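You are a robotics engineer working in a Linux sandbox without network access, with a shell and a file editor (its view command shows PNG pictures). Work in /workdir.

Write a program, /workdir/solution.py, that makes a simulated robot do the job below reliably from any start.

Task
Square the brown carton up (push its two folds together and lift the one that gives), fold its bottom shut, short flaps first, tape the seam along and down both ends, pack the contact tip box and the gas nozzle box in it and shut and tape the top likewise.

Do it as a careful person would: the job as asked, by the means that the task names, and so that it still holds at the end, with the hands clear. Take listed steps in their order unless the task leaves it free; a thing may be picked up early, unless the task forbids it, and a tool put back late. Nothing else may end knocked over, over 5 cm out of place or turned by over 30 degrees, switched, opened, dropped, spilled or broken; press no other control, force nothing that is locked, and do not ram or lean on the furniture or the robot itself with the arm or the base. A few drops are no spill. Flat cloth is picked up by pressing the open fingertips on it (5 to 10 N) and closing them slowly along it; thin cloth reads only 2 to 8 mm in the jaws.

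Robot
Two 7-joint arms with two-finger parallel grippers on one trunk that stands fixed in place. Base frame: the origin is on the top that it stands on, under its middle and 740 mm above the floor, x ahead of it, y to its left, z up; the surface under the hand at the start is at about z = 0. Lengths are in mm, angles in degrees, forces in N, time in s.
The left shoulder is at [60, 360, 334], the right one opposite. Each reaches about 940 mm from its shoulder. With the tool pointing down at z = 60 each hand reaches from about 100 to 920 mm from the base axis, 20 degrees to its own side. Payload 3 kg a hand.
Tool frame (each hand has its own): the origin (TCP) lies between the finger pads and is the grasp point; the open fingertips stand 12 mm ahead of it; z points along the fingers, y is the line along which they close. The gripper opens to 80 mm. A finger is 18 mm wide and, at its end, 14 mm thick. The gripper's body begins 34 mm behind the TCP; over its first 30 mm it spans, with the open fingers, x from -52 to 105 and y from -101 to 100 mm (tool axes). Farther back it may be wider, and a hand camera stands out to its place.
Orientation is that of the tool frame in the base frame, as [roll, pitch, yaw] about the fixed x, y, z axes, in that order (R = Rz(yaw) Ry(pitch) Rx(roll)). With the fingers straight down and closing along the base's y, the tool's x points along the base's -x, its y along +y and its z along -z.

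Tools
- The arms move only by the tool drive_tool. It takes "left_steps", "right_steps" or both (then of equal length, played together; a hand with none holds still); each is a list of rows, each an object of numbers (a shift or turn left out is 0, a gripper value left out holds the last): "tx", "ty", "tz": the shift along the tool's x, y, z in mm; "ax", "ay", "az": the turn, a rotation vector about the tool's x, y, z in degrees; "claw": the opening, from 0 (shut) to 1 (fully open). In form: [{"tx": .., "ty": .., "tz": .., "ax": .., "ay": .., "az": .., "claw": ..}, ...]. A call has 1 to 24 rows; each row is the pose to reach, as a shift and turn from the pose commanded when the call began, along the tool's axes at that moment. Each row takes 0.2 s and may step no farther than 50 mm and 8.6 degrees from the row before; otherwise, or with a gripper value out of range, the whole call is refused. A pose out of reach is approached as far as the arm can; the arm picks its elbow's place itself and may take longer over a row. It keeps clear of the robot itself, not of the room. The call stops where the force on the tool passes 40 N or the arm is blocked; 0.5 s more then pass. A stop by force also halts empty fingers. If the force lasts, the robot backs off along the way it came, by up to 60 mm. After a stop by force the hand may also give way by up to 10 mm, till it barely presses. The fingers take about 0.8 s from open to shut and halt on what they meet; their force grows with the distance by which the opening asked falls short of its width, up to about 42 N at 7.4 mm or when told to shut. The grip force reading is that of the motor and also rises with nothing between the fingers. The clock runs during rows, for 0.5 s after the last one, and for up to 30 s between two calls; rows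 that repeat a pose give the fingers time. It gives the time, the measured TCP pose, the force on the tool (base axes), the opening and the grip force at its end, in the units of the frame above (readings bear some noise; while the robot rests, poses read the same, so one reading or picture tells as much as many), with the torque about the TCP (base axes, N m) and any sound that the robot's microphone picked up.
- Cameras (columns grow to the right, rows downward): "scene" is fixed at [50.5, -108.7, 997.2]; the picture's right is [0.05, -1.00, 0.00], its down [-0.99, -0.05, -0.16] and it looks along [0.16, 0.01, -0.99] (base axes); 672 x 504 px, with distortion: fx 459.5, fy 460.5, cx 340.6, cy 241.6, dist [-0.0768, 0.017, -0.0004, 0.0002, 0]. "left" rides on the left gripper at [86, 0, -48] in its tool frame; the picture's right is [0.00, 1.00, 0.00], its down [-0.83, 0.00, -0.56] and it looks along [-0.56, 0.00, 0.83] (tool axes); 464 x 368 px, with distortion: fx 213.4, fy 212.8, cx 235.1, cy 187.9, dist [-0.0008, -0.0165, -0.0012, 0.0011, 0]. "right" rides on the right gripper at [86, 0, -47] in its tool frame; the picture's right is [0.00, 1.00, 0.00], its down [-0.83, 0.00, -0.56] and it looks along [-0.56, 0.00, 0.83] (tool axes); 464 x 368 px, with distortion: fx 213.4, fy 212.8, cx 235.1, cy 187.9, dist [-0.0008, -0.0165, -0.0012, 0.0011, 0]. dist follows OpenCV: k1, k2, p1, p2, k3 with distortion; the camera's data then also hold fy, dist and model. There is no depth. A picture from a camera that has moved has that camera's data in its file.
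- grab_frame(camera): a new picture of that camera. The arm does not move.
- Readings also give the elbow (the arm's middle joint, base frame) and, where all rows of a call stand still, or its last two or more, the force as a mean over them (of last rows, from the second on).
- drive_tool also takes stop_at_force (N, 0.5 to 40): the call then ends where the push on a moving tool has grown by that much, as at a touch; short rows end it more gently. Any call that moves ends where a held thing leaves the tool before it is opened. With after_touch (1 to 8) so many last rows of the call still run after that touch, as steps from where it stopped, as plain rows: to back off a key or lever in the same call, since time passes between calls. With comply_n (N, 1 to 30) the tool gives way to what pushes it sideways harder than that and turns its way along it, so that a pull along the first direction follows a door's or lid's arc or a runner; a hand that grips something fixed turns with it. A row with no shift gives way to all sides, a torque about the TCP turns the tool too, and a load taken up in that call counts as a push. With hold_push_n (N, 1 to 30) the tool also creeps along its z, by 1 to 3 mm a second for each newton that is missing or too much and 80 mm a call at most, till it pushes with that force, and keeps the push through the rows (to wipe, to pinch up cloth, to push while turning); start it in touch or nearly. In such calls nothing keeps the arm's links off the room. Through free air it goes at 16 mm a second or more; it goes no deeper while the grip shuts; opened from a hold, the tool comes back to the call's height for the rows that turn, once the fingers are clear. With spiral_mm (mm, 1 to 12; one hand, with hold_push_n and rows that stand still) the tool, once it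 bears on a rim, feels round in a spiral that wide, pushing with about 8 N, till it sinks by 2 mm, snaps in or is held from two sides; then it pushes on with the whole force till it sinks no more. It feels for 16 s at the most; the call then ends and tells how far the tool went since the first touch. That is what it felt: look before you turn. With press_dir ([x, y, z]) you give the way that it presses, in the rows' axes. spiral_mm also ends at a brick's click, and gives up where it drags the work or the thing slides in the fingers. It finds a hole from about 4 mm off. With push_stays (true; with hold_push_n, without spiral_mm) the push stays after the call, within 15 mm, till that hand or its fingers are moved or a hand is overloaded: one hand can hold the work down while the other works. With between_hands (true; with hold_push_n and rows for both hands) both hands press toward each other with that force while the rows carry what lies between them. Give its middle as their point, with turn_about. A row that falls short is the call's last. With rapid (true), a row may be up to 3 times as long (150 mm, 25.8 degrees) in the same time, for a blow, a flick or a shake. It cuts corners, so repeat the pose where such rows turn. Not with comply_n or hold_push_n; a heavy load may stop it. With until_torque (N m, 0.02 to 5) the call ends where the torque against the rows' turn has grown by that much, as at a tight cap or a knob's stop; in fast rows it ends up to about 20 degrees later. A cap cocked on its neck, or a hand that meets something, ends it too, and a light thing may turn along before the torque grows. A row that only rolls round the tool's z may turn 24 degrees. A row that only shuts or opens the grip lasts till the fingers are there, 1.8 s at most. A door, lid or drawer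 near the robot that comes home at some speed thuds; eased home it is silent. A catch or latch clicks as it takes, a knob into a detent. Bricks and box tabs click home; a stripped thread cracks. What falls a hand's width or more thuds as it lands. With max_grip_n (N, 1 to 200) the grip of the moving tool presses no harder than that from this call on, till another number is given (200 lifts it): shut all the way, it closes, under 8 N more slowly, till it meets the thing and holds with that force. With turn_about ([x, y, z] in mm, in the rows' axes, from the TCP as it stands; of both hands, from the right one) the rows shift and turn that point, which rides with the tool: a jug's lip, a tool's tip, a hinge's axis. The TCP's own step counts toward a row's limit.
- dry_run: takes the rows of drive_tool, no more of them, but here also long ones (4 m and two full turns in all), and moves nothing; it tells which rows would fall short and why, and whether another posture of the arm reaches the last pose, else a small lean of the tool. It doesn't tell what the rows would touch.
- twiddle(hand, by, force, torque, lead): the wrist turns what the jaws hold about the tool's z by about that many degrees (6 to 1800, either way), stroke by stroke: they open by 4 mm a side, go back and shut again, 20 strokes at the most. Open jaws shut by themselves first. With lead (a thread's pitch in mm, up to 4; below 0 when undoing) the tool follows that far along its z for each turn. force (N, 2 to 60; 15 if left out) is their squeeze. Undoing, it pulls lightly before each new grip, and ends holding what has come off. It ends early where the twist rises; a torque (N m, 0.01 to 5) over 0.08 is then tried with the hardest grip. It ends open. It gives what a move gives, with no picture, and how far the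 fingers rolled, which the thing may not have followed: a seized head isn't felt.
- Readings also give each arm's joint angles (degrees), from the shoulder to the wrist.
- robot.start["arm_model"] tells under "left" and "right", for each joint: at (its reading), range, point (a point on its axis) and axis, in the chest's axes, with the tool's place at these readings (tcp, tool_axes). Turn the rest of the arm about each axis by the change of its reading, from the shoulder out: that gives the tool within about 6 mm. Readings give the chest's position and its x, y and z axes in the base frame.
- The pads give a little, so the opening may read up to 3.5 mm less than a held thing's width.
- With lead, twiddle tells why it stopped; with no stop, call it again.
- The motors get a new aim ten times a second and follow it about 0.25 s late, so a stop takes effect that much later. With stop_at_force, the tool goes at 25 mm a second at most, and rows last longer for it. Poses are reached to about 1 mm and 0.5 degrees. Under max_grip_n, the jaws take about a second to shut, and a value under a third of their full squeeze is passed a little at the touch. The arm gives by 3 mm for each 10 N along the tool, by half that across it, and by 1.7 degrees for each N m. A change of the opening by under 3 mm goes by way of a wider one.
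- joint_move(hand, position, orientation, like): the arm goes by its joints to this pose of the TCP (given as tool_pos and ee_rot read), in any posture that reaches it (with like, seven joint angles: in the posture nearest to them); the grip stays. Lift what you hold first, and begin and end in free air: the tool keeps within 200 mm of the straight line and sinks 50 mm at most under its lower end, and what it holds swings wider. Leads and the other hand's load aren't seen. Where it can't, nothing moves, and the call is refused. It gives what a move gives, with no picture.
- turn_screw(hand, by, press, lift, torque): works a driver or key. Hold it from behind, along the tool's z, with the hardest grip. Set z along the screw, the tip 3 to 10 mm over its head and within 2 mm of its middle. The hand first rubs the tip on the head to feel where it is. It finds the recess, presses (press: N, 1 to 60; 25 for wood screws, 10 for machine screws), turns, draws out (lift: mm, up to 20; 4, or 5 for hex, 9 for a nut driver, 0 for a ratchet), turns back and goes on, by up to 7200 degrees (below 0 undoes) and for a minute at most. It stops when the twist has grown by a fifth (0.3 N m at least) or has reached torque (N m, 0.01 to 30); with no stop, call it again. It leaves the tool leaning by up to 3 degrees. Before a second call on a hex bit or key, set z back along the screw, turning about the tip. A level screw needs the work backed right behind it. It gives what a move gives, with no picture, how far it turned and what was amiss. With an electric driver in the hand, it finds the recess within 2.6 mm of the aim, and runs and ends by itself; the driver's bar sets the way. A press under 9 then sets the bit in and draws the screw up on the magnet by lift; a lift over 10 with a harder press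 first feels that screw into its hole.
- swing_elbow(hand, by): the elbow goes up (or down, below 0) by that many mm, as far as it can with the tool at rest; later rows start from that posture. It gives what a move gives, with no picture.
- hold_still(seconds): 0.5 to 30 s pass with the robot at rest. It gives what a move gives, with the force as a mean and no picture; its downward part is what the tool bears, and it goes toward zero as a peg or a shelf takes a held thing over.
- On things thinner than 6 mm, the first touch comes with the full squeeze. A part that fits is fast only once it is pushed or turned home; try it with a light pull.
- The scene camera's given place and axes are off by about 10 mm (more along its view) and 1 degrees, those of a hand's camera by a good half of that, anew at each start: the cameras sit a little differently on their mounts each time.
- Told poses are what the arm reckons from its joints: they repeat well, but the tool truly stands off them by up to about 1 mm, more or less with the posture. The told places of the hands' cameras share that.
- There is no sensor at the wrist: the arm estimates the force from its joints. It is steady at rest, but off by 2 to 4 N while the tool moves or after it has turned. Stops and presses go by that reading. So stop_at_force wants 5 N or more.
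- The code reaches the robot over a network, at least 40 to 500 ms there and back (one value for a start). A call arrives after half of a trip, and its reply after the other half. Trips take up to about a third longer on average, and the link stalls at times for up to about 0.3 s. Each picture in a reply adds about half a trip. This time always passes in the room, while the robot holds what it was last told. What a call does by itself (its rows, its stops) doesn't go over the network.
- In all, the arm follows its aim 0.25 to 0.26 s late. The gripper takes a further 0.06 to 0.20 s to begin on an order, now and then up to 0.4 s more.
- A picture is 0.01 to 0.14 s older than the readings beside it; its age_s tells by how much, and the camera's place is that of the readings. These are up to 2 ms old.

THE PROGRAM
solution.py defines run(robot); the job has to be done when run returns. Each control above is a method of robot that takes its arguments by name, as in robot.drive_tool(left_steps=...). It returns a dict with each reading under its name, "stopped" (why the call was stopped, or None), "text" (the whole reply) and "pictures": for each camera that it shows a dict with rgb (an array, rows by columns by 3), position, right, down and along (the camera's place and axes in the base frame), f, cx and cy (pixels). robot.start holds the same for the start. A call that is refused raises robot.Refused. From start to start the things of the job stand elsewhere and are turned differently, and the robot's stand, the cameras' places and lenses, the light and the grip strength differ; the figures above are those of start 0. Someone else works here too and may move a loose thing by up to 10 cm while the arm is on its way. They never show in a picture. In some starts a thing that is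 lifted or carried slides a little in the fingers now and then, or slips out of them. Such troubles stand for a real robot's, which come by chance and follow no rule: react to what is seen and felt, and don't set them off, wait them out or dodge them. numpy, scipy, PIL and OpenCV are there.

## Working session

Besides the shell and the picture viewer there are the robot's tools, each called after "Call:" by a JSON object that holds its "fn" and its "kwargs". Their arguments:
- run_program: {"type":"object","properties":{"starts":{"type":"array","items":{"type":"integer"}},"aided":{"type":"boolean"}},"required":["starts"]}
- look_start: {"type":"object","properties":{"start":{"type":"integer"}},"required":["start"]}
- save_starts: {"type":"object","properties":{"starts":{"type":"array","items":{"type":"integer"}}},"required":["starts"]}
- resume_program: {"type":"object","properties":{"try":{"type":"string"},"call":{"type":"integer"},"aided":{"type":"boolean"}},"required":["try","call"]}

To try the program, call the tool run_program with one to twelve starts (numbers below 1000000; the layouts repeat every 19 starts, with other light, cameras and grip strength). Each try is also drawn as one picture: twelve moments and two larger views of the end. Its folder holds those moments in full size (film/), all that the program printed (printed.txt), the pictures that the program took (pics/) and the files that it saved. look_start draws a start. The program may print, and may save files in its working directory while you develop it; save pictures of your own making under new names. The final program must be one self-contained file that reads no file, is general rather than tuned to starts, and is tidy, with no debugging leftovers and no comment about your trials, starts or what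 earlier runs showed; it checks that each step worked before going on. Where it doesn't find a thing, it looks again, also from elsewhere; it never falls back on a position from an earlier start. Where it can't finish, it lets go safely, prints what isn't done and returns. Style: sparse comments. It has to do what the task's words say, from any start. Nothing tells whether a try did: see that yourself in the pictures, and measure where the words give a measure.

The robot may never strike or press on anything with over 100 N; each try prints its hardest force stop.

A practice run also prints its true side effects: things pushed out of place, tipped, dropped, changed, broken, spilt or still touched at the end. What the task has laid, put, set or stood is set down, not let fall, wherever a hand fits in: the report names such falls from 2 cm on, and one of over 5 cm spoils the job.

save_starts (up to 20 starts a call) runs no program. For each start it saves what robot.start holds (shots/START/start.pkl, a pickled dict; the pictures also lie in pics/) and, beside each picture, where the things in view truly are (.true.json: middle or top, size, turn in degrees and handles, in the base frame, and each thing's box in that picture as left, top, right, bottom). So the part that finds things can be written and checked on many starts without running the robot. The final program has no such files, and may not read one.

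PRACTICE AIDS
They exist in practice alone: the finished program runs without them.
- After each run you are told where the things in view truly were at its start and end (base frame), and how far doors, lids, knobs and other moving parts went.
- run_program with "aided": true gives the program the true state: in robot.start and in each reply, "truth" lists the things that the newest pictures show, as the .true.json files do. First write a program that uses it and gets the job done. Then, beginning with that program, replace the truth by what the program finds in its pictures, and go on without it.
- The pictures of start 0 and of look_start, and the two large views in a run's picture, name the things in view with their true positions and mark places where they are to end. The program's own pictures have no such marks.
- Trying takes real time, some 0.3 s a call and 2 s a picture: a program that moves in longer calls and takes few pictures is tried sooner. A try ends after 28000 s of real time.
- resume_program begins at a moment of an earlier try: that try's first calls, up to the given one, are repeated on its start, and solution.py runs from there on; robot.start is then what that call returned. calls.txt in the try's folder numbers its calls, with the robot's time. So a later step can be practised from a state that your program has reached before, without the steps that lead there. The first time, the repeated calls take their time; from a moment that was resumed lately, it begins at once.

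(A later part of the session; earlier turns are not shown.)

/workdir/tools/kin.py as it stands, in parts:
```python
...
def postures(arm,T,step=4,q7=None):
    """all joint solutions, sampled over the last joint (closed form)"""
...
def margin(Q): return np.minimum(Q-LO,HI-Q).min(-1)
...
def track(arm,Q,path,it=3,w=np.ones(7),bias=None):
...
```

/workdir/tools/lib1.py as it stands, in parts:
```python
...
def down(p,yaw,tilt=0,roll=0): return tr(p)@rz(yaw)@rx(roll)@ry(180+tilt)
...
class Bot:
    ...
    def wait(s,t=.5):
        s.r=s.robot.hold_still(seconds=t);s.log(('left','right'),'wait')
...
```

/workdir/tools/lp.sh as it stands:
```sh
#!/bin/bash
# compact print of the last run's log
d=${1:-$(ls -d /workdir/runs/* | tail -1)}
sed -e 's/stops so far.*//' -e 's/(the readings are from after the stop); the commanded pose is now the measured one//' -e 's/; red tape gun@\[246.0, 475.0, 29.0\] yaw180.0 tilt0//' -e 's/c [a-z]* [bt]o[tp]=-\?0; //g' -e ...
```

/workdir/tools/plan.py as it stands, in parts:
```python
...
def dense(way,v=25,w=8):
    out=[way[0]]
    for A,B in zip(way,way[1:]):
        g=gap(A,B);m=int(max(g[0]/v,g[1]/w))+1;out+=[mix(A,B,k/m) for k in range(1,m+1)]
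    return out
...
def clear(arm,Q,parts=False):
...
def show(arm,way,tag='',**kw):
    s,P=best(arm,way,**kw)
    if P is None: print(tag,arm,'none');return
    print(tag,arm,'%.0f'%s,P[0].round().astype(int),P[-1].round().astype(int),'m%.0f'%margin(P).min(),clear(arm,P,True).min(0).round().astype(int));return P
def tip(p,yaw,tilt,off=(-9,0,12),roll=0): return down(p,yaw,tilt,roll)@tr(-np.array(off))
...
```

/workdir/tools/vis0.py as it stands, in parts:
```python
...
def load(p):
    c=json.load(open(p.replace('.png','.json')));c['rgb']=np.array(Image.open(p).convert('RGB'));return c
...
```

View /workdir/runs/015_start7/film.png

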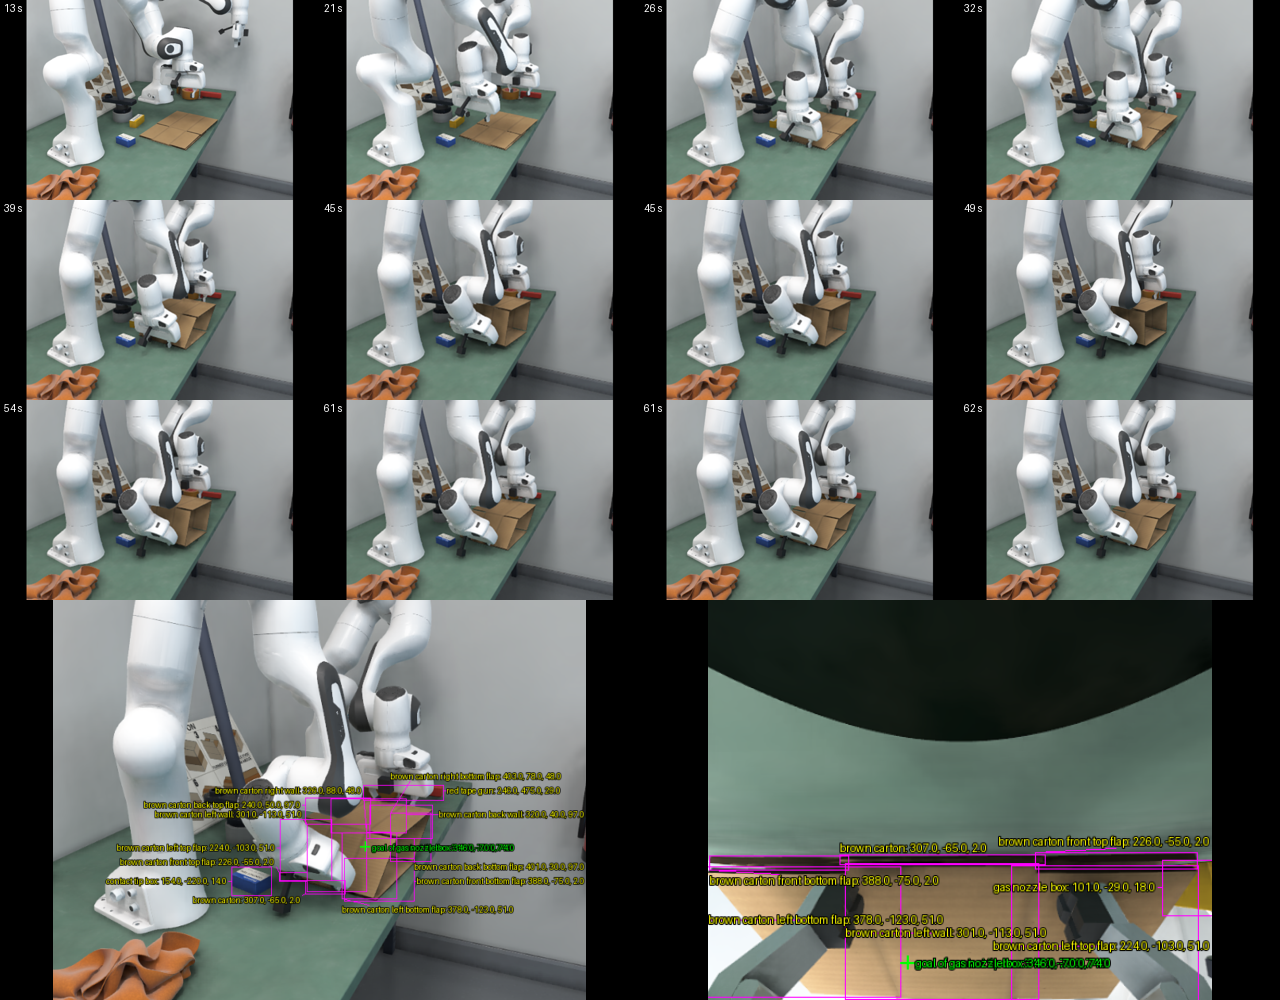

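```bash
cd /workdir
cat > solution.py <<'E'
import sys; sys.path.insert(0,'/workdir/tools')
from plan import *
def run(robot):
    b=Bot(robot)
    C=tr(302,-64,0)@rz(81)
    L=lambda x,z,t=0:C@tip([x,0,z],180,-t)
    R=lambda x,z,t=3:C@tip([x,0,z+18*np.sin(np.radians(t))],0,-t)
    b.go(left=[L(255,20,-8)],right=[R(-112,15)],v=30)
    b.go(left=[L(255,7,-8)],right=[R(-112,1.5)],v=4)
    b.go(right=R(-100,1),v=3)
    b.go(left=L(238,7,-8),v=5)
    l=[];r=[]
    for th,e,t in((2,23,3),(6,22,3),(12,18,3),(20,12,3),(30,8,5),(45,6,10),(60,4,17),(74,3,24)):
        a=np.radians(th);s=np.sin(a)
        l+=[L(98.5+140*np.cos(a)+2*s-e/2,2+139*s,-8)];r+=[R(-100-3*s+e/2,1,t)]
    b.go(left=l,right=r,v=5,w=2);b.pic('left')
    b.go(right=[R(-130,10,24),R(-260,60,10)],v=20);b.pic('left')
    for th in(90,110,130,150,165):
        a=np.radians(th);s=np.sin(a)
        b.go(left=L(98.5+140*np.cos(a),2+139*s,-8),v=8);b.pic('left')
    b.pic('scene')
    for th in(150,130,110,90):
        a=np.radians(th);s=np.sin(a)
        b.go(left=L(98.5+140*np.cos(a),12+(150-th)/3+139*s,-8),v=8);b.pic('left')
    b.wait(10)
    b.pic('scene')
E
```

```text
(no output)
```

Call:
{"fn": "resume_program", "kwargs": {"try": "012_start7", "call": 9, "aided": true}}

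```text
start 7: the program ran to its end; ended at 73 s after 30 calls; force stops 0; side effects: none; picture: runs/016_start7/film.png
truly, at the start (base frame, mm): contact tip box middle [154.0, -220.0, 14.0], turned 167.0 degrees; brown carton inside top [196.0, 168.0, 74.0], turned 21.0 degrees; gas nozzle box middle [101.0, -29.0, 18.0], turned -88.0 degrees; red tape gun middle [246.0, 475.0, 29.0], turned 180.0 degrees; brown carton back top flap middle [283.0, 331.0, 11.0], turned to 0.0 degrees (shut 90.0, open 0.0); brown carton back wall middle [312.0, 255.0, 11.0], turned to 178.0 degrees (shut 90.0, open 0.0); brown carton front top flap middle [152.0, 280.0, 2.0], turned to 0.0 degrees (shut 90.0, open 0.0); brown carton right bottom flap middle [368.0, 194.0, 4.0], turned to -0.0 degrees (shut 90.0, open 0.0); brown carton left top flap middle [126.0, 266.0, 8.0], turned to 0.0 degrees (shut 90.0, open 0.0); brown carton back bottom flap middle [342.0, 180.0, 11.0], turned to 0.0 degrees (shut 90.0, open 0.0); brown carton left wall middle [154.0, 194.0, 8.0], turned to 2.0 degrees (shut 90.0, open 0.0)
truly, at the end (base frame, mm): brown carton middle [297.0, -118.0, 2.0], turned 79.0 degrees; contact tip box middle [154.0, -220.0, 14.0], turned 167.0 degrees; brown carton inside top [336.0, -126.0, 74.0], turned 79.0 degrees; gas nozzle box middle [101.0, -29.0, 18.0], turned -88.0 degrees; brown carton back wall middle [321.0, 3.0, 71.0], turned to 152.0 degrees (shut 90.0, open 0.0); brown carton back top flap middle [242.0, 19.0, 71.0], turned to 0.0 degrees (shut 90.0, open 0.0); brown carton right wall middle [329.0, 41.0, 35.0], turned to 28.0 degrees (shut 90.0, open 0.0); brown carton back bottom flap middle [401.0, -13.0, 71.0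], turned to 0.1 degrees (shut 90.0, open 0.0); brown carton right top flap middle [253.0, 57.0, 35.0], turned to -0.0 degrees (shut 90.0, open 0.0); brown carton left wall middle [289.0, -157.0, 38.0], turned to 28.0 degrees (shut 90.0, open 0.0); brown carton right bottom flap middle [405.0, 26.0, 35.0], turned to -0.0 degrees (shut 90.0, open 0.0); brown carton left bottom flap middle [365.0, -172.0, 38.0], turned to 0.0 degrees (shut 90.0, open 0.0); brown carton left top flap middle [213.0, -141.0, 38.0], turned to 0.0 degrees (shut 90.0, open 0.0); brown carton front bottom flap middle [377.0, -134.0, 2.0], turned to 0.5 degrees (shut 90.0, open 0.0); brown carton front top flap middle [217.0, -102.0, 3.0], turned to 1.2 degrees (shut 90.0, open 0.0); orange spatter blanket middle [155.0, -589.0, 23.0], its own corners [[173.0, -600.0, 1.0], [203.0, -456.0, 27.0], [159.0, -579.0, 67.0], [81.0, -745.0, 6.0]], 24% lying open
truly, parts that move: brown carton back top flap turns from 90 (shut) to 0 (open) degrees: 0 at the start, 0 to 0 on the way, 0 at the end; brown carton back wall turns from 90 (shut) to 0 (open) degrees: 178 at the start, 104.2 to 178 on the way, 152 at the end; brown carton front top flap turns from 90 (shut) to 0 (open) degrees: 0 at the start, 0 to 1.2 on the way, 1.2 at the end; brown carton right bottom flap turns from 90 (shut) to 0 (open) degrees: -0 at the start, -0 to -0 on the way, -0 at the end; brown carton left top flap turns from 90 (shut) to 0 (open) degrees: 0 at the start, 0 to 0 on the way, 0 at the end; brown carton back bottom flap turns from 90 (shut) to 0 (open) degrees: 0 at the start, 0 to 0.1 on the way, 0.1 at the end; brown carton left wall turns from 90 (shut) to 0 (open) degrees: 2 at the start, 2 to 75.8 on the way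, 28 at the end; brown carton front bottom flap turns from 90 (shut) to 0 (open) degrees: 0.1 at the start, 0.1 to 0.5 on the way, 0.5 at the end
 -91 126 -96 102  11] 
   T: c back bot=0; c back top=0; c back wall=152; c front bot=0; c front top=1; c inside@[336.0, -126.0, 74.0] yaw79.0; c left bot=0; c left top=0; c left wall=28; c right bot=-0; c@[297.0, -118.0, 2.0] yaw79.0 tilt0
   T: c back bot=0; c back top=0; c back wall=152; c front bot=0; c front top=1; c inside@[336.0, -126.0, 74.0] yaw79.0; c left bot=0; c left top=0; c left wall=28; c right bot=-0; c right wall=28; c@[297.0, -118.0, 2.0] yaw79.0 tilt0
54.2  l p[300.4 -74.1  90.6] err[ 0.8  5.2 -4. ] 0.3d F[0.9 0.5 1.8] M[-0.06, 0.2, -0.21] w79.9 q[164 -98 -90 126 -95 102  12] 
   T: c back bot=0; c back top=0; c back wall=152; c front bot=0; c front top=1; c inside@[336.0, -126.0, 74.0] yaw79.0; c left bot=0; c left top=0; c left wall=28; c right bot=-0; c right wall=28; c@[297.0, -118.0, 2.0] yaw79.0 tilt0
56.7  l p[306.1 -42.8 133.8] err[ 1.6  5.6 -4.5] 0.3d F[ 0.6 -1.7  0.8] M[0.09, 0.19, -0.25] w79.9 q[158 -84 -90 132 -83  94  10] 
   T: c back bot=0; c back top=0; c back wall=152; c front bot=0; c front top=1; c inside@[336.0, -126.0, 74.0] yaw79.0; c left bot=0; c left top=0; c left wall=28; c right bot=-0; c right wall=28; c@[297.0, -118.0, 2.0] yaw79.0 tilt0
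59.2  l p[312.1  -0.9 164.3] err[ 1.   6.  -4.8] 0.6d F[-1.4 -0.7  1.6] M[0.05, -0.11, -0.15] w79.9 q[150 -78 -86 137 -78  92   8] 
   T: c back bot=0; c back top=0; c back wall=152; c front bot=0; c front top=1; c inside@[336.0, -126.0, 74.0] yaw79.0; c left bot=0; c left top=0; c left wall=28; c right bot=-0; c right top=-0; c right wall=28; c@[297.0, -118.0, 2.0] yaw79.0 tilt0
61.7  l p[319.3  46.6 179.4] err[ 0.8  6.2 -4.7] 0.6d F[-0.3 -1.6  1.5] M[0.03, 0.06, -0.2] w79.9 q[140 -80 -82 143 -76  94   5] 
   T: c back bot=0; c back top=0; c back wall=152; c front bot=0; c front top=1; c inside@[336.0, -126.0, 74.0] yaw79.0; c left bot=0; c left top=0; c left wall=28; c right bot=-0; c right top=-0; c right wall=28; c@[297.0, -118.0, 2.0] yaw79.0 tilt0
72.8 wait l p[319.4  46.4 179.4] err[ 0.9  6.  -4.7] 0.6d F[-0.8 -1.3  1.3] M[0.04, -0.03, -0.25] w79.9 q[140 -79 -82 143 -76  94   5] 
72.8 wait r p[ 261.8 -318.    67.9] err[ 2.2 13.6 -5.5] 1.5d F[-0.2 -2.5  0.7] M[0.23, 0.14, 0.08] w79.9 q[ -75   20   94  173  108  -11 -172] 
   T: c back bot=0; c back top=0; c back wall=152; c front bot=0; c front top=1; c inside@[336.0, -126.0, 74.0] yaw79.0; c left bot=0; c left top=0; c left wall=28; c right bot=-0; c right top=-0; c right wall=28; c@[297.0, -118.0, 2.0] yaw79.0 tilt0
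```

```bash
cd /workdir; cat > tools/lp.sh <<'E'
#!/bin/bash
d=${1:-$(ls -d /workdir/runs/* | tail -1)}
sed -E -e 's/stops so far.*//' -e 's/\(the readings are from after the stop\); the commanded pose is now the measured one//' -e 's/; red tape gun@\[246.0, 475.0, 29.0\] yaw180.0 tilt0//' -e 's/c [a-z]+ (bot|top)=-?0; //g' -e 's/c inside@[^;]*; //' -e 's/c (back|right) wall=[0-9]+; //g' -e 's/\.0([],])/\1/g' $d/printed.txt
E
tools/lp.sh | sed 's/ w79.9 q.*\]//'
```

```text
22.5  l p[342.3 195.1  33.4] err[-0.7  0.1  0.3] 0.5d F[ 0.4 -1.2  2.1] M[-0.05, 0.09, -0.13] 
22.5  r p[ 282.2 -184.4   26.5] err[-0.8 -0.3 -1. ] 0.3d F[ 1.1 -6.  -1.5] M[0.62, 0.25, 0.09] 
24.0  l p[342.4 195.3  20.2] err[-0.6  0.3  0.1] 0.5d F[ 0.3 -1.3  3. ] M[0.07, -0.13, -0.18] 
24.0  r p[ 282.5 -184.2   14.3] err[-0.5 -0.1  0.3] 0.2d F[ 0.4 -3.3 -0.9] M[0.38, 0, 0.16] 
25.8  r p[ 284.7 -172.4   13.1] err[-0.2 -0.1 -0.4] 0.2d F[ 1.6 -4.1 -0.6] M[0.47, 0.2, 0.07] 
27.3  l p[340.2 179.2  19.9] err[-0.2  1.  -0.2] 0.5d F[0.7 2.9 2.6] M[0.01, 0.22, -0.31] 
32.9  l p[335.  140.9 110.9] err[0.8 1.7 1.1] 0.6d F[0.8 7.8 4.5] M[-0.16, -0.04, -0.13] 
32.9  r p[ 284.3 -175.5   13.9] err[-0.5 -3.1 -0.4] 0.6d F[  2.1 -10.6  -0.6] M[0.24, 0.13, -0.19] 
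37.0  l p[325.4  79.3 150.2] err[0.8 0.3 1.4] 0.4d F[0.5 4.2 6. ] M[-0.04, -0.16, -0.02] 
37.0  r p[ 283.7 -178.3   15.5] err[-0.4 -1.2 -0.1] 0.1d F[-1.9 -7.  -5.1] M[0.38, 0.05, -0.09] 
   T: c left wall=76; c@[304, -67, 5] yaw81.0 tilt2
41.4  r p[ 261.8 -318.4   67.9] err[ 2.2 13.2 -5.5] 1.5d F[-1.2 -3.9 -0.3] M[0.43, -0.08, 0.05] 
   T: c front top=1; c left wall=28; c@[297, -118, 2] yaw79.0 tilt0
43.6  l p[318.9  40.2 153.9] err[ 0.4 -0.2 -0.2] 0.3d F[ 0.4 -0.4  2.3] M[0.01, 0.16, -0.12] 
   T: c front top=1; c left wall=28; c@[297, -118, 2] yaw79.0 tilt0
46.1  l p[311.6  -6.7 145.4] err[ 0.5  0.2 -0.4] 0.3d F[ 1.6 -0.2  1.7] M[-0.12, 0.2, -0.19] 
   T: c front top=1; c left wall=28; c@[297, -118, 2] yaw79.0 tilt0
48.5  l p[305.4 -48.9 121.7] err[ 0.9 -0.5  0.1] 0.3d F[-0.7  0.1  0.6] M[-0.02, 0.01, -0.26] 
   T: c front top=1; c left wall=28; c@[297, -118, 2] yaw79.0 tilt0
51.0  l p[301.4 -73.7  89.9] err[1.8 5.6 5.3] 0.3d F[ 0.6 -0.3  1.7] M[0.1, 0.13, -0.25] 
   T: c front top=1; c left wall=28; c@[297, -118, 2] yaw79.0 tilt0
52.4  l p[301.3 -73.5  87.9] err[ 3.9 19.6 36.8] 0.3d F[0.2 0.  2.3] M[-0.04, 0.12, -0.13] 
   T: c front top=1; c left wall=28; c@[297, -118, 2] yaw79.0 tilt0
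   T: c front top=1; c left wall=28; c@[297, -118, 2] yaw79.0 tilt0
54.2  l p[300.4 -74.1  90.6] err[ 0.8  5.2 -4. ] 0.3d F[0.9 0.5 1.8] M[-0.06, 0.2, -0.21] 
   T: c front top=1; c left wall=28; c@[297, -118, 2] yaw79.0 tilt0
56.7  l p[306.1 -42.8 133.8] err[ 1.6  5.6 -4.5] 0.3d F[ 0.6 -1.7  0.8] M[0.09, 0.19, -0.25] 
   T: c front top=1; c left wall=28; c@[297, -118, 2] yaw79.0 tilt0
59.2  l p[312.1  -0.9 164.3] err[ 1.   6.  -4.8] 0.6d F[-1.4 -0.7  1.6] M[0.05, -0.11, -0.15] 
   T: c front top=1; c left wall=28; c@[297, -118, 2] yaw79.0 tilt0
61.7  l p[319.3  46.6 179.4] err[ 0.8  6.2 -4.7] 0.6d F[-0.3 -1.6  1.5] M[0.03, 0.06, -0.2] 
   T: c front top=1; c left wall=28; c@[297, -118, 2] yaw79.0 tilt0
72.8 wait l p[319.4  46.4 179.4] err[ 0.9  6.  -4.7] 0.6d F[-0.8 -1.3  1.3] M[0.04, -0.03, -0.25] 
72.8 wait r p[ 261.8 -318.    67.9] err[ 2.2 13.6 -5.5] 1.5d F[-0.2 -2.5  0.7] M[0.23, 0.14, 0.08] 
   T: c front top=1; c left wall=28; c@[297, -118, 2] yaw79.0 tilt0
```

```bash
cd /workdir
cat > tools/chk.py <<'E'
import sys;sys.path.insert(0,'/workdir/tools')
from plan import *
f=open(sys.argv[1]+'/moves.pkl','rb')
while 1:
    try:a,q0,rows,q1,T,dt=pickle.load(f)
    except EOFError:break
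    P=track(a,q0,rows)[0]
    print(a[0],len(rows),'%.1f'%dt,np.round(q1).astype(int),'dev',np.round(np.array(q1)-P[-1]).astype(int),'m%.0f'%margin(P).min(),clear(a,P,True).min(0).round().astype(int))
E
python3 tools/chk.py runs/016_start7
```

```text
l 4 1.8 [ 133  -36 -116  156  -82   40   -8] dev [-2 -2  1  0 -1  2  0] m11 [153 266 452 253  82 143]
r 4 1.8 [  19   22   32  154  115  -11 -148] dev [-1  0  2  1 -3  0  3] m13 [131 194 367 193 220 138]
l 4 1.5 [ 135  -38 -120  155  -85   41   -5] dev [0 0 0 0 1 0 0] m18 [164 289 452 253 130 130]
r 4 1.5 [  33   22   19  154  115   -6 -146] dev [-1  0  2  0 -1 -1  0] m20 [135 232 367 193 280 125]
r 5 1.8 [  30   24   23  152  114   -8 -145] dev [-1  0  1  0 -1  0  1] m21 [136 239 357 187 286 124]
l 4 1.5 [ 138  -40 -120  154  -85   42   -4] dev [0 0 0 0 0 0 0] m19 [166 293 436 241 132 130]
l 24 5.6 [122 -34 -91 157 -63  48 -13] dev [0 0 1 0 0 0 0] m17 [174 289 399 224 132 129]
r 24 5.6 [  41   20    8  154  123    2 -155] dev [-2  0  2  0 -1 -1  0] m20 [139 239 346 182 285 123]
l 16 4.1 [128 -34 -85 151 -53  53 -11] dev [-1  1  1  0  1  0  0] m17 [188 292 344 205 132 223]
r 16 4.1 [  42   16   -1  160  131   21 -171] dev [0 0 0 0 0 0 0] m14 [109 233 381 191 283 113]
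r 9 4.4 [ -75   20   94  173  108  -10 -172] dev [-106   30  102  -10   30  -18  -36] m-9 [ 28 174 449 209 240 118]
l 5 2.2 [139 -33 -90 146 -50  54 -10] dev [ 0 -1  0  0  0  0  0] m24 [223 315 309 193 149 259]
l 7 2.5 [154 -33 -99 140 -49  54  -7] dev [0 0 0 0 0 0 0] m10 [248 327 265 180 172 255]
l 7 2.4 [ 164  -50 -103  132  -63   64    4] dev [ -5 -13   7  -2 -10  10   6] m-5 [281 349 228 169 206 231]
l 7 2.5 [164 -99 -90 126 -96 102  11] dev [-10 -45  20  -1 -29  40   5] m-9 [315 370 202 162 212 194]
l 5 1.4 [164 -99 -91 126 -96 102  11] dev [-3  2  4  4  4  3  0] m-3 [338 366 190 161 196 161]
l 2 1.8 [164 -98 -90 126 -95 102  12] dev [-1  0 -1  1  0  0  0] m-1 [336 359 202 164 192 190]
l 7 2.5 [158 -84 -90 132 -83  94  10] dev [ -2  13  -5   1   7 -12  -1] m-0 [324 332 205 165 171 194]
l 7 2.5 [150 -78 -86 137 -78  92   8] dev [-2  4 -1  1  2 -4 -1] m6 [296 314 234 176 131 252]
l 7 2.5 [140 -80 -82 143 -76  94   5] dev [-1 -1  0  1 -1  0  0] m15 [265 291 274 192  92 281]
```

```bash
cd /workdir; cat > /tmp/t.py <<'E'
import sys; sys.path.insert(0,'/workdir/tools')
from plan import *
for x,y,yaw in((300,-30,90),(300,0,90),(300,30,90),(300,60,90),(300,0,75),(300,30,75),(300,60,60),(300,30,105),(270,10,75)):
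    C=tr(x,y,0)@rz(yaw)
    L=lambda x,z:C@tip([x,0,z],0,-8,off=(9,0,12))
    R=lambda x,z,t=3:C@tip([x,0,z+18*np.sin(np.radians(t))],0,-t)
    print(x,y,yaw)
    show('right',[R(-112,60),R(-100,1),R(-102,1,20),R(-104,11,38),R(-104,100,20)])
    show('left',[L(250,60)]+[L(100+140*np.cos(t),7+140*np.sin(t)) for t in np.radians(np.arange(0,175,10))])
E
python3 /tmp/t.py
```

```text
300 -30 90
 right 9 [-51  21  72 165 -67  19  -4] [ -13   11   30  152 -131  -18   59] m9 [ 68 211 408 187  40  72]
 left 6 [ -75   39   86  168  -80   48 -184] [   2   44   55  130  -59   48 -169] m6 [118 243 205 156  65 130]
300 0 90
 right 13 [-45  26  71 161 -70  24   2] [  -5   11   26  151 -126  -16   58] m13 [ 86 225 380 172  52  72]
 left 4 [ -84   31   89  170  -78   40 -190] [   8   33   46  136  -50   38 -175] m4 [100 232 225 149  81 130]
300 30 90
 right 16 [-41  35  72 157 -75  32   8] [ -26   12   45  151 -122   -7   52] m17 [105 239 352 161  62  72]
 left -9 [137  57 -80 172  86  51  62] [137  63 -70 138  75  59 101] m2 [ 18 225 224 -28  70 130]
300 60 90
 right 16 [-41  53  75 152 -84  49  14] [-51  44  77 158 -86  24  12] m16 [ 96 272 324 152  50  72]
 left -8 [ 26  14  -3 152 159 -19 -46] [ 50  38  10 113 163 -37 -18] m-8 [ 74 185 191 147 273 130]
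300 0 75
 right 9 [138  18 -72 164  70  19 -76] [ 137  -12  -77  161  114   -7 -133] m9 [ 88 210 257  86 227 104]
 left 11 [-63 -33 106 162  65  27  56] [-50 -48 119 136  61  43  96] m11 [ 84 265 207  25 130 130]
300 30 75
 right 12 [133  19 -66 161  66  19 -70] [ 124   -3  -59  162   98    1 -108] m12 [106 231 236  86 229 104]
 left 8 [-66 -32 106 164  67  26  50] [-48 -47 118 141  63  42  93] m8 [ 74 254 230  27 122 130]
300 60 60
 right 6 [-39  67  79 156 -93  63  56] [ -49   62   84  163 -107   51   64] m6 [ 68 252 260  82  76  93]
 left 14 [-83 -33 113 155  64  24  32] [-45 -44 117 147  67  36  74] m14 [107 266 249  29 129 130]
300 30 105
 right 17 [-44  45  73 152 -77  41 -10] [-58  47  77 157 -70  28 -22] m17 [105 288 377 195  53  88]
 left -12 [ 31  11   8 159 159 -18 -16] [ 44  43  18 106 158 -42   1] m-12 [ 50 161 178 160 272 130]
270 10 75
 right 7 [  15   22   50  147  133  -22 -148] [  92   -5  -23  165  109    0 -115] m9 [ 70 205 259 107 242 104]
 left 5 [-56 -31 103 167  68  25  56] [-45 -46 118 140  62  42  98] m5 [ 55 246 196  11 111 130]
```

```bash
cd /workdir; cat > /tmp/t.py <<'E'
import sys; sys.path.insert(0,'/workdir/tools')
from plan import *
for d in(280,320,360,400,450):
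  for z in (12,150):
    for t in(-30,0,20,40):
        T=down([60+d,360,z],0,t)
        Q=postures('left',T,q7=[0.01]);Q=Q[np.abs(Q[:,2])<20]
        print(d,z,t,Q.round().astype(int),end=' | ')
    print()
for a,T in(('left',down([341,180,20],-99,8)),('left',down([300,240,20],-90,8))):
    Q=postures(a,T,10);print(np.c_[Q,margin(Q),clear(a,Q,True)].round().astype(int))
E
python3 /tmp/t.py
```

```text
280 12 -30 [] | 280 12 0 [[  0  17   0 172   0  -9   0]] | 280 12 20 [[  0  16   0 161   0  23   0]] | 280 12 40 [[  0  23   0 147   0  50   0]] | 
280 150 -30 [] | 280 150 0 [] | 280 150 20 [[  0 -15   0 164   0  51   0]] | 280 150 40 [[  1  -1  -1 150   0  71   0]] | 
320 12 -30 [] | 320 12 0 [[  0  18   0 166   0  -4   0]] | 320 12 20 [[  0  19   0 154   0  27   0]] | 320 12 40 [[  0  26   0 140   0  54   0]] | 
320 150 -30 [] | 320 150 0 [[  0 -18   0 170   0  27   0]] | 320 150 20 [[  0  -8   0 157   0  52   0]] | 320 150 40 [[  0   5   0 142   0  73   0]] | 
360 12 -30 [] | 360 12 0 [[  0  20   0 159   0   0   0]] | 360 12 20 [[  0  22   0 147   0  31   0]] | 360 12 40 [[  0  30   0 132   0  58   0]] | 
360 150 -30 [] | 360 150 0 [[  0 -11   0 163   0  27   0]] | 360 150 20 [[  0  -2   0 149   0  53   0]] | 360 150 40 [[  0  10   0 135   0  75   0]] | 
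400 12 -30 [] | 400 12 0 [[  0  22   0 153   0   5   0]] | 400 12 20 [[  0  25   0 140   0  35   0]] | 400 12 40 [[  0  34   0 124   0  62   0]] | 
400 150 -30 [[  0  -1   0 172   0 -21   0]] | 400 150 0 [[  0  -5   0 156   0  28   0]] | 400 150 20 [[  0   4   0 142   0  55   0]] | 400 150 40 [[  0  15   0 126   0  78   0]] | 
450 12 -30 [] | 450 12 0 [[  0  26   0 144   0  10   0]] | 450 12 20 [[  0  30   0 130   0  40   0]] | 450 12 40 [[  0  39   0 113   0  68   0]] | 
450 150 -30 [[  0   5   0 163   0 -18   0]] | 450 150 0 [[  0   2   0 147   0  30   0]] | 450 150 20 [[  0  11   0 132   0  57   0]] | 450 150 40 [[  0  22   0 115   0  82   0]] | 
[[  34   32    9  132  150  -23 -208    1  172  269  337  229  294  129]
 [  28   32   17  134  140  -25 -198    8  172  269  334  215  290  129]
 [  21   34   26  136  130  -27 -188    6  172  268  335  202  285  129]
 [  11   36   36  138  119  -31 -178    2  172  267  339  193  278  129]
 [ -65   87   72  155 -106   88   -8   12  172  296  438  243    7  129]
 [  78   42  -51  137 -123  -29   62    4  172  268  355  189  310  129]
 [  72   39  -44  135 -134  -26   72    7  172  268  377  213  314  129]
 [  67   37  -37  133 -144  -24   82    9  172  269  393  232  315  129]
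 [  62   35  -31  132 -154  -23   92   10  172  269  388  243  312  129]
 [  58   34  -24  131 -163  -22  102    1  172  269  376  243  309  129]
 [-152  -32 -163  134  140  -25 -198    1  172  269  334  215  290  129]
 [-159  -34 -154  136  130  -27 -188    5  172  268  335  202  285  129]
 [ 115  -87 -108  155 -106   88   -8   12  172  296  438  243    7  129]
 [-102  -42  129  137 -123  -29   62    4  172  268  355  189  310  129]
 [-108  -39  136  135 -134  -26   72    7  172  268  377  213  314  129]
 [-113  -37  143  133 -144  -24   82    9  172  269  393  232  315  129]
 [-118  -35  149  132 -154  -23   92   10  172  269  388  243  312  129]
 [-122  -34  156  131 -163  -22  102    1  172  269  376  243  309  129]
 [ 101   31  -47  156   67   19 -108   18  109  293  333  125  269  129]
 [  88   25  -37  158   52   11  -98   16  112  292  367  176  299  129]
 [  79   22  -31  160   38    8  -88   14  120  291  391  205  299  129]
 [  72   20  -27  161   25    6  -78   13  126  291  411  226  296  129]
 [  66   19  -25  162   11    5  -68   12  136  291  430  243  293  129]
 [  60   18  -22  162   -3    5  -58   12  137  292  438  243  291  129]
 [  53   17  -20  162  -17    5  -48   12  140  291  438  243  288  129]
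 [  45   17  -14  161  -30    7  -38   13  146  291  438  243  286  129]
 [  32   17   -5  159  -44    9  -28   15  156  291  438  243  281  129]
 [  12   18   12  158  -58   13  -18   16  168  292  438  243  274  129]
 [ -20   24   41  155  -74   25   -8   19  172  294  438  243  222  129]
 [ -79  -31  133  156   67   19 -108   18  109  293  333  125  269  129]
 [ -92  -25  143  158   52   11  -98   16  112  292  367  176  299  129]
 [-101  -22  149  160   38    8  -88   14  120  291  391  205  299  129]
 [-108  -20  153  161   25    6  -78   11  126  291  411  226  296  129]
 [-114  -19  155  162   11    5  -68    9  136  291  430  243  293  129]
 [-120  -18  158  162   -3    5  -58    6  137  292  438  243  291  129]
 [-127  -17  160  162  -17    5  -48    4  140  291  438  243  288  129]
 [ 160  -24 -139  155  -74   25   -8    4  172  294  438  243  222  129]]
[[  39   27    0  144  156  -16 -208    1  110  229  374  225  292  129]
 [  35   26    6  145  148  -16 -198   11  110  229  373  210  290  129]
 [  31   26   12  147  139  -17 -188   16  110  229  372  198  288  129]
 [  26   27   18  148  130  -18 -178   15  110  229  375  189  285  129]
 [  19   27   26  150  120  -20 -168   13  110  228  382  184  281  129]
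 [   9   29   36  153  109  -24 -158    9  110  227  390  184  274  129]
 [ 148   93  -64  166  109   84 -108    6   30  254  319   11   55  129]
 [ -86   94   67  166 -115   96   -8    5  110  252  476  243  -39  129]
 [ -68   54   69  164  -99   57    2   10  110  256  476  243   21  129]
 [  81   40  -60  154 -104  -28   42    5  110  226  367  185  307  129]
 [  73   34  -52  151 -116  -21   52   12  110  228  405  221  312  129]
 [  68   32  -46  149 -126  -19   62   14  110  229  423  239  310  129]
 [  64   30  -41  147 -135  -17   72   16  110  229  433  243  307  129]
 [  60   30  -36  146 -144  -17   82   16  110  229  441  243  305  129]
 [  57   29  -31  144 -153  -16   92   11  110  229  436  243  303  129]
 [  54   28  -26  143 -161  -16  102    3  110  228  421  243  301  129]
 [-154  -27 -162  148  130  -18 -178    2  110  229  375  189  285  129]
 [-161  -27 -154  150  120  -20 -168    3  110  228  382  184  281  129]
 [ -32  -93  116  166  109   84 -108    6   30  254  319   11   55  129]
 [  94  -94 -113  166 -115   96   -8    5  110  252  476  243  -39  129]
 [ 112  -54 -111  164  -99   57    2   10  110  256  476  243   21  129]
 [ -99  -40  120  154 -104  -28   42    5  110  226  367  185  307  129]
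 [-107  -34  128  151 -116  -21   52   12  110  228  405  221  312  129]
 [-112  -32  134  149 -126  -19   62   14  110  229  423  239  310  129]
 [-116  -30  139  147 -135  -17   72   16  110  229  433  243  307  129]
 [-120  -30  144  146 -144  -17   82   16  110  229  441  243  305  129]
 [-123  -29  149  144 -153  -16   92   11  110  229  436  243  303  129]
 [-126  -28  154  143 -161  -16  102    3  110  228  421  243  301  129]
 [  86   22  -34  166   71    8 -108    8   54  246  382  185  300  129]
 [  73   18  -23  168   58    2  -98    6   55  245  409  214  294  129]
 [  66   17  -20  170   44    0  -88    4   55  245  427  224  291  129]
 [  62   16  -20  171   31   -1  -78    3   60  246  443  237  289  129]
 [  61   15  -22  172   17   -2  -68    2   69  246  457  243  288  129]
 [  60   15  -26  173    3   -2  -58    1   73  247  471  243  287  129]
 [  59   15  -29  173  -11   -2  -48    1   75  246  476  243  287  129]
 [  57   15  -31  172  -25   -1  -38    2   80  246  476  243  287  129]
 [  53   15  -31  170  -39    0  -28    4   89  246  476  243  286  129]
 [  46   15  -26  169  -52    1  -18    5  101  245  476  243  284  129]
 [  30   14  -13  166  -65    5   -8    8  110  246  476  243  278  129]
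 [ -19   17   31  164  -81   17    2   10  110  249  476  243  221  129]
 [ -94  -22  146  166   71    8 -108    8   54  246  382  185  300  129]
 [-107  -18  157  168   58    2  -98    6   55  245  409  214  294  129]
 [-114  -17  160  170   44    0  -88    4   55  245  427  224  291  129]
 [-118  -16  160  171   31   -1  -78    3   60  246  443  237  289  129]
 [-119  -15  158  172   17   -2  -68    2   69  246  457  243  288  129]
 [-120  -15  154  173    3   -2  -58    1   73  247  471  243  287  129]
 [-121  -15  151  173  -11   -2  -48    1   75  246  476  243  287  129]
 [-123  -15  149  172  -25   -1  -38    2   80  246  476  243  287  129]
 [-127  -15  149  170  -39    0  -28    4   89  246  476  243  286  129]
 [-134  -15  154  169  -52    1  -18    5  101  245  476  243  284  129]
 [ 161  -17 -149  164  -81   17    2    3  110  249  476  243  221  129]]
```

```bash
cd /workdir; cat > /tmp/t.py <<'E'
import sys; sys.path.insert(0,'/workdir/tools')
from plan import *
C=tr(302,-64,0)@rz(81)
L=lambda x,z,t=-8:C@tip([x,0,z],180,-t)
R=lambda x,z,t=3:C@tip([x,0,z+18*np.sin(np.radians(t))],0,-t)
way=[R(-112,100),R(-100,1),R(-102,1,20),R(-104,11,38),R(-125,30,35),R(-135,170,0),R(-200,230,0)@rx(0)]
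P=track('right',np.array([-50,20,94,154,144,-24,-186.]),dense(way))[0]
print(P[::2].round().astype(int),clear('right',P,True).round().min(0))
show('right',way)
way=[L(255,100)]+[L(100+140*np.cos(t),7+140*np.sin(t),-8) for t in np.radians(np.arange(0,175,10))]
show('left',way)
E
python3 /tmp/t.py
```

```text
[[ -26   19   73  150  141  -27 -180]
 [  -3   22   52  152  127  -20 -163]
 [  32   23   21  153  113   -7 -143]
 [  55   18   -7  157  126   12 -157]
 [  53   15  -13  162  130   25 -168]
 [  48   13  -16  166  127   40 -175]
 [  48    6  -18  169  122   34 -171]
 [  54   -8  -13  172  104   13 -142]
 [  39  -26   -3  183   26   16  -69]
 [  26  -38   14  178   13   40  -55]
 [  23  -51   10  180   10   51  -58]
 [  18  -62    6  180    6   62  -62]] [ 37. 160. 354. 187.  56. 104.]
 right -3 [-22 -47  83 171  79  49 -94] [-13 -75  44 176  44  78 -92] m-3 [ 69 145 289  29  29 104]
 left 13 [-73  45  93 161 -72  57 -16] [  3  51  59 124 -65  55   6] m13 [164 272 189 161  58 130]
```

```bash
cd /workdir; cat > /tmp/t.py <<'E'
import sys; sys.path.insert(0,'/workdir/tools')
from plan import *
for C in (tr(302,-64,0)@rz(81),tr(300,-60,0)@rz(90),tr(300,-40,0)@rz(90)):
 for S in (80,120,140):
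  L=lambda x,z,t=-8:C@tip([x,0,z],180,-t)
  R=lambda x,z,t=3:C@tip([x,0,z+18*np.sin(np.radians(t))],0,-t)
  way=[R(-112,100),R(-100,1),R(-102+S*.6,1,20),R(-104+S,11,38),R(-125+S,30,35),R(-135+S,170,0)]
  show('right',way)
  way=[L(255,100)]+[L(100+140*np.cos(t)+S*min(1,1-np.cos(t)),7+140*np.sin(t),-8) for t in np.radians(np.arange(0,175,10))]
  show('left',way)
E
python3 /tmp/t.py
```

```text
 right 3 [-22 -47  83 171  79  49 -94] [-14 -48  68 163  57  56 -76] m3 [107 230 289  29  89 104]
 left 13 [-73  45  93 161 -72  57 -16] [ -9  45  61 136 -67  49   5] m13 [164 272 257 156  58 130]
 right 3 [-22 -47  83 171  79  49 -94] [-17 -43  73 158  55  53 -71] m3 [107 230 279  29 101 104]
 left 13 [-73  45  93 161 -72  57 -16] [-16  42  62 141 -69  47   3] m13 [164 266 292 163  58 130]
 right 3 [-22 -47  83 171  79  49 -94] [-19 -42  76 155  54  53 -69] m3 [107 230 266  29 101 104]
 left 13 [-73  45  93 161 -72  57 -16] [-19  41  62 143 -70  46   2] m13 [164 259 310 169  57 130]
 right 6 [ -29  -52   86  168   81   54 -106] [-19 -53  73 161  61  61 -88] m6 [125 242 276  13  81 104]
 left 7 [-78  50  96 167 -74  61  -4] [-11  46  62 137 -68  51  14] m7 [132 246 257 147  34 130]
 right 7 [ -17   17   60  146  151  -26 -202] [  6 -22  47 160  26  38 -60] m7 [141 208 318 166 193 104]
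 left 7 [-78  50  96 167 -74  61  -4] [-18  43  64 143 -69  48  13] m7 [132 246 290 147  34 130]
 right 7 [ -17   17   60  146  151  -26 -202] [  7 -18  47 158  23  37 -55] m7 [141 208 306 159 209 104]
 left 7 [-78  50  96 167 -74  61  -4] [-21  42  64 146 -70  47  13] m7 [132 242 307 150  33 130]
 right 7 [105 -43 -87 167 -73  43  -4] [105 -37 -66 161 -48  48  -9] m7 [ 54 249 372 174  41  72]
 left 5 [-86  41 102 169 -69  52 -10] [  0  31  50 142 -54  36   6] m5 [117 238 273 146  54 130]
 right 7 [105 -43 -87 167 -73  43  -4] [119 -38 -74 155 -51  50  -3] m7 [ 54 249 334 159  59  72]
 left 5 [-86  41 102 169 -69  52 -10] [ -5  27  49 148 -55  32   4] m5 [117 238 307 150  54 130]
 right 7 [105 -43 -87 167 -73  43  -4] [126 -39 -78 152 -52  51   0] m7 [ 54 249 316 153  59  72]
 left 5 [-86  41 102 169 -69  52 -10] [ -8  25  50 150 -56  31   3] m5 [117 235 324 154  49 130]
```

```bash
cd /workdir; cat > solution.py <<'E'
import sys; sys.path.insert(0,'/workdir/tools')
from plan import *
def run(robot):
    b=Bot(robot)
    C=tr(302,-64,0)@rz(81)
    L=lambda x,z,t=0:C@tip([x,0,z],180,-t)
    R=lambda x,z,t=3:C@tip([x,0,z+18*np.sin(np.radians(t))],0,-t)
    b.go(left=[L(255,20,-8)],right=[R(-112,15)],v=30)
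    b.go(left=[L(255,7,-8)],right=[R(-112,1.5)],v=4)
    b.go(right=R(-100,1),v=3)
    b.go(left=L(238,7,-8),v=5)
    l=[];r=[];S=120
    for th,e,t,z in((2,23,3,1),(6,22,3,1),(12,18,3,1),(20,12,3,1),(30,8,5,1),(45,6,10,1),(60,4,17,1),(72,3,24,1),(84,2,33,6),(96,2,38,11)):
        a=np.radians(th);s=np.sin(a);d=S*min(1,1-np.cos(a))
        l+=[L(d+98.5+140*np.cos(a)+2*s-e/2,2+139*s,-8)];r+=[R(d-100-3*s+e/2,z,t)]
    b.go(left=l,right=r,v=6,w=2);b.pic('left')
    A=lambda th,dz=0:L(S+98.5+140*np.cos(np.radians(th)),dz+2+139*np.sin(np.radians(th)),-8)
    b.go(left=A(102,-2),right=R(S-118,14,38),v=4);b.pic('left')
    b.go(right=[R(S-135,30,35),R(S-140,190,0)],v=20);b.pic('left')
    b.go(right=R(S-260,190,0),v=20)
    for th in(115,130,150,165):
        b.go(left=A(th),v=8);b.pic('left')
    b.pic('scene')
    for th in(150,130,110,90):
        b.go(left=A(th,10+(150-th)/3),v=8);b.pic('left')
    b.wait(10)
    b.pic('scene')
E
```

```text
(no output)
```

Call:
{"fn": "resume_program", "kwargs": {"try": "012_start7", "call": 9, "aided": true}}

```text
start 7: the program ran to its end; ended at 72 s after 31 calls; force stops 3, the hardest at 60 N; side effects: none; picture: runs/017_start7/film.png
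truly, at the start (base frame, mm): contact tip box middle [154.0, -220.0, 14.0], turned 167.0 degrees; brown carton inside top [196.0, 168.0, 74.0], turned 21.0 degrees; gas nozzle box middle [101.0, -29.0, 18.0], turned -88.0 degrees; red tape gun middle [246.0, 475.0, 29.0], turned 180.0 degrees; brown carton back top flap middle [283.0, 331.0, 11.0], turned to 0.0 degrees (shut 90.0, open 0.0); brown carton back wall middle [312.0, 255.0, 11.0], turned to 178.0 degrees (shut 90.0, open 0.0); brown carton front top flap middle [152.0, 280.0, 2.0], turned to 0.0 degrees (shut 90.0, open 0.0); brown carton right bottom flap middle [368.0, 194.0, 4.0], turned to -0.0 degrees (shut 90.0, open 0.0); brown carton left top flap middle [126.0, 266.0, 8.0], turned to 0.0 degrees (shut 90.0, open 0.0); brown carton back bottom flap middle [342.0, 180.0, 11.0], turned to 0.0 degrees (shut 90.0, open 0.0); brown carton left wall middle [154.0, 194.0, 8.0], turned to 2.0 degrees (shut 90.0, open 0.0)
truly, at the end (base frame, mm): brown carton middle [321.0, 31.0, 2.0], turned 81.0 degrees; contact tip box middle [154.0, -220.0, 14.0], turned 167.0 degrees; gas nozzle box middle [101.0, -29.0, 18.0], turned -88.0 degrees; brown carton right wall middle [336.0, 131.0, 74.0], turned to 90.9 degrees (shut 90.0, open 0.0); brown carton right top flap middle [260.0, 142.0, 74.0], turned to 1.5 degrees (shut 90.0, open 0.0); brown carton back wall middle [321.0, 29.0, 145.0], turned to 89.1 degrees (shut 90.0, open 0.0); brown carton right bottom flap middle [413.0, 119.0, 74.0], turned to -0.0 degrees (shut 90.0, open 0.0); brown carton back top flap middle [240.0, 42.0, 145.0], turned to 0.1 degrees (shut 90.0, open 0.0); brown carton back bottom flap middle [401.0, 16.0, 145.0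], turned to 0.2 degrees (shut 90.0, open 0.0); brown carton left wall middle [305.0, -71.0, 74.0], turned to 90.9 degrees (shut 90.0, open 0.0); brown carton left top flap middle [229.0, -59.0, 74.0], turned to -0.0 degrees (shut 90.0, open 0.0); brown carton left bottom flap middle [382.0, -82.0, 74.0], turned to -0.0 degrees (shut 90.0, open 0.0); brown carton front top flap middle [241.0, 44.0, 2.0], turned to 0.1 degrees (shut 90.0, open 0.0); brown carton front bottom flap middle [401.0, 19.0, 2.0], turned to 0.3 degrees (shut 90.0, open 0.0); red tape gun middle [246.0, 475.0, 29.0], turned 180.0 degrees; orange spatter blanket middle [155.0, -589.0, 23.0], its own corners [[173.0, -600.0, 1.0], [203.0, -456.0, 27.0], [159.0, -579.0, 67.0], [81.0, -745.0, 6.0]], 24% lying open
truly, parts that move: brown carton back top flap turns from 90 (shut) to 0 (open) degrees: 0 at the start, 0 to 0.1 on the way, 0.1 at the end; brown carton back wall turns from 90 (shut) to 0 (open) degrees: 178 at the start, 45 to 178 on the way, 89.1 at the end; brown carton front top flap turns from 90 (shut) to 0 (open) degrees: 0 at the start, 0 to 0.1 on the way, 0.1 at the end; brown carton right bottom flap turns from 90 (shut) to 0 (open) degrees: -0 at the start, -0 to -0 on the way, -0 at the end; brown carton left top flap turns from 90 (shut) to 0 (open) degrees: 0 at the start, 0 to 0 on the way, -0 at the end; brown carton back bottom flap turns from 90 (shut) to 0 (open) degrees: 0 at the start, 0 to 0.2 on the way, 0.2 at the end; brown carton left wall turns from 90 (shut) to 0 (open) degrees: 2 at the start, 2 to 135 on the way, 90.9 at the end; brown carton front bottom flap turns from 90 (shut) to 0 (open) degrees: 0.1 at the start, 0.1 to 0.4 on the way, 0.3 at the end
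  148  -53   45   -7] stopped in row 3 (left hand): the force on the tool passed its limit at 47 N (the readings are from after the stop); the commanded pose is now the measured one stops so far:3, the hardest at 60 N
   T: c back bot=0; c back top=0; c back wall=45; c front bot=0; c front top=0; c inside@[363.0, 32.0, 74.0] yaw81.0; c left bot=-0; c left top=-0; c left wall=135; c right bot=-0; c right top=2; c right wall=135; c@[324.0, 38.0, 2.0] yaw81.0 tilt0
55.1  l p[323.6  71.  137.3] err[ 0.4  0.9 -1. ] 0.3d F[ 0.3 -2.   1.8] M[0.34, -0.03, -0.3] w79.9 q[133 -28 -89 151 -50  47 -13]  stops so far:3, the hardest at 60 N
   T: c back bot=0; c back top=0; c back wall=58; c front bot=0; c front top=0; c inside@[361.0, 31.0, 74.0] yaw81.0; c left bot=-0; c left top=-0; c left wall=122; c right bot=-0; c right top=2; c right wall=122; c@[322.0, 37.0, 2.0] yaw81.0 tilt0; red tape gun@[246.0, 475.0, 29.0] yaw180.0 tilt0
57.6  l p[329.9 111.9 168.7] err[ 0.1  0.2 -0.4] 0.1d F[-0.5 -1.2  0.7] M[0.13, 0.07, -0.17] w79.9 q[114 -34 -75 155 -51  55 -17]  stops so far:3, the hardest at 60 N
   T: c back bot=0; c back top=0; c back wall=89; c front bot=0; c front top=0; c inside@[360.0, 25.0, 74.0] yaw81.0; c left bot=-0; c left top=-0; c left wall=91; c right bot=-0; c right top=2; c right wall=91; c@[321.0, 31.0, 2.0] yaw81.0 tilt0; red tape gun@[246.0, 475.0, 29.0] yaw180.0 tilt0
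60.1  l p[337.6 159.8 183.3] err[ 0.3  0.8 -0.8] 0.1d F[-1.6 -1.9  0.7] M[0.23, -0.07, -0.25] w79.9 q[101 -42 -68 159 -54  60 -21]  stops so far:3, the hardest at 60 N
   T: c back bot=0; c back top=0; c back wall=89; c front bot=0; c front top=0; c inside@[360.0, 25.0, 74.0] yaw81.0; c left bot=-0; c left top=-0; c left wall=91; c right bot=-0; c right top=2; c right wall=91; c@[321.0, 31.0, 2.0] yaw81.0 tilt0; red tape gun@[246.0, 475.0, 29.0] yaw180.0 tilt0
71.1 wait l p[337.5 159.4 183.2] err[ 0.2  0.4 -0.9] 0.1d F[-1.7 -1.4  0.8] M[0.21, -0.11, -0.29] w79.9 q[101 -42 -68 158 -54  60 -21]  stops so far:3, the hardest at 60 N
71.1 wait r p[ 279.  -211.1  202.2] err[0.3 0.1 0.2] 0.4d F[ 1.6 -3.3  0.4] M[0.33, 0.4, 0.13] w79.9 q[ -7 -59  54 174  51  63 -83]  stops so far:3, the hardest at 60 N
   T: c back bot=0; c back top=0; c back wall=89; c front bot=0; c front top=0; c inside@[360.0, 25.0, 74.0] yaw81.0; c left bot=-0; c left top=-0; c left wall=91; c right bot=-0; c right top=2; c right wall=91; c@[321.0, 31.0, 2.0] yaw81.0 tilt0; red tape gun@[246.0, 475.0, 29.0] yaw180.0 tilt0
```

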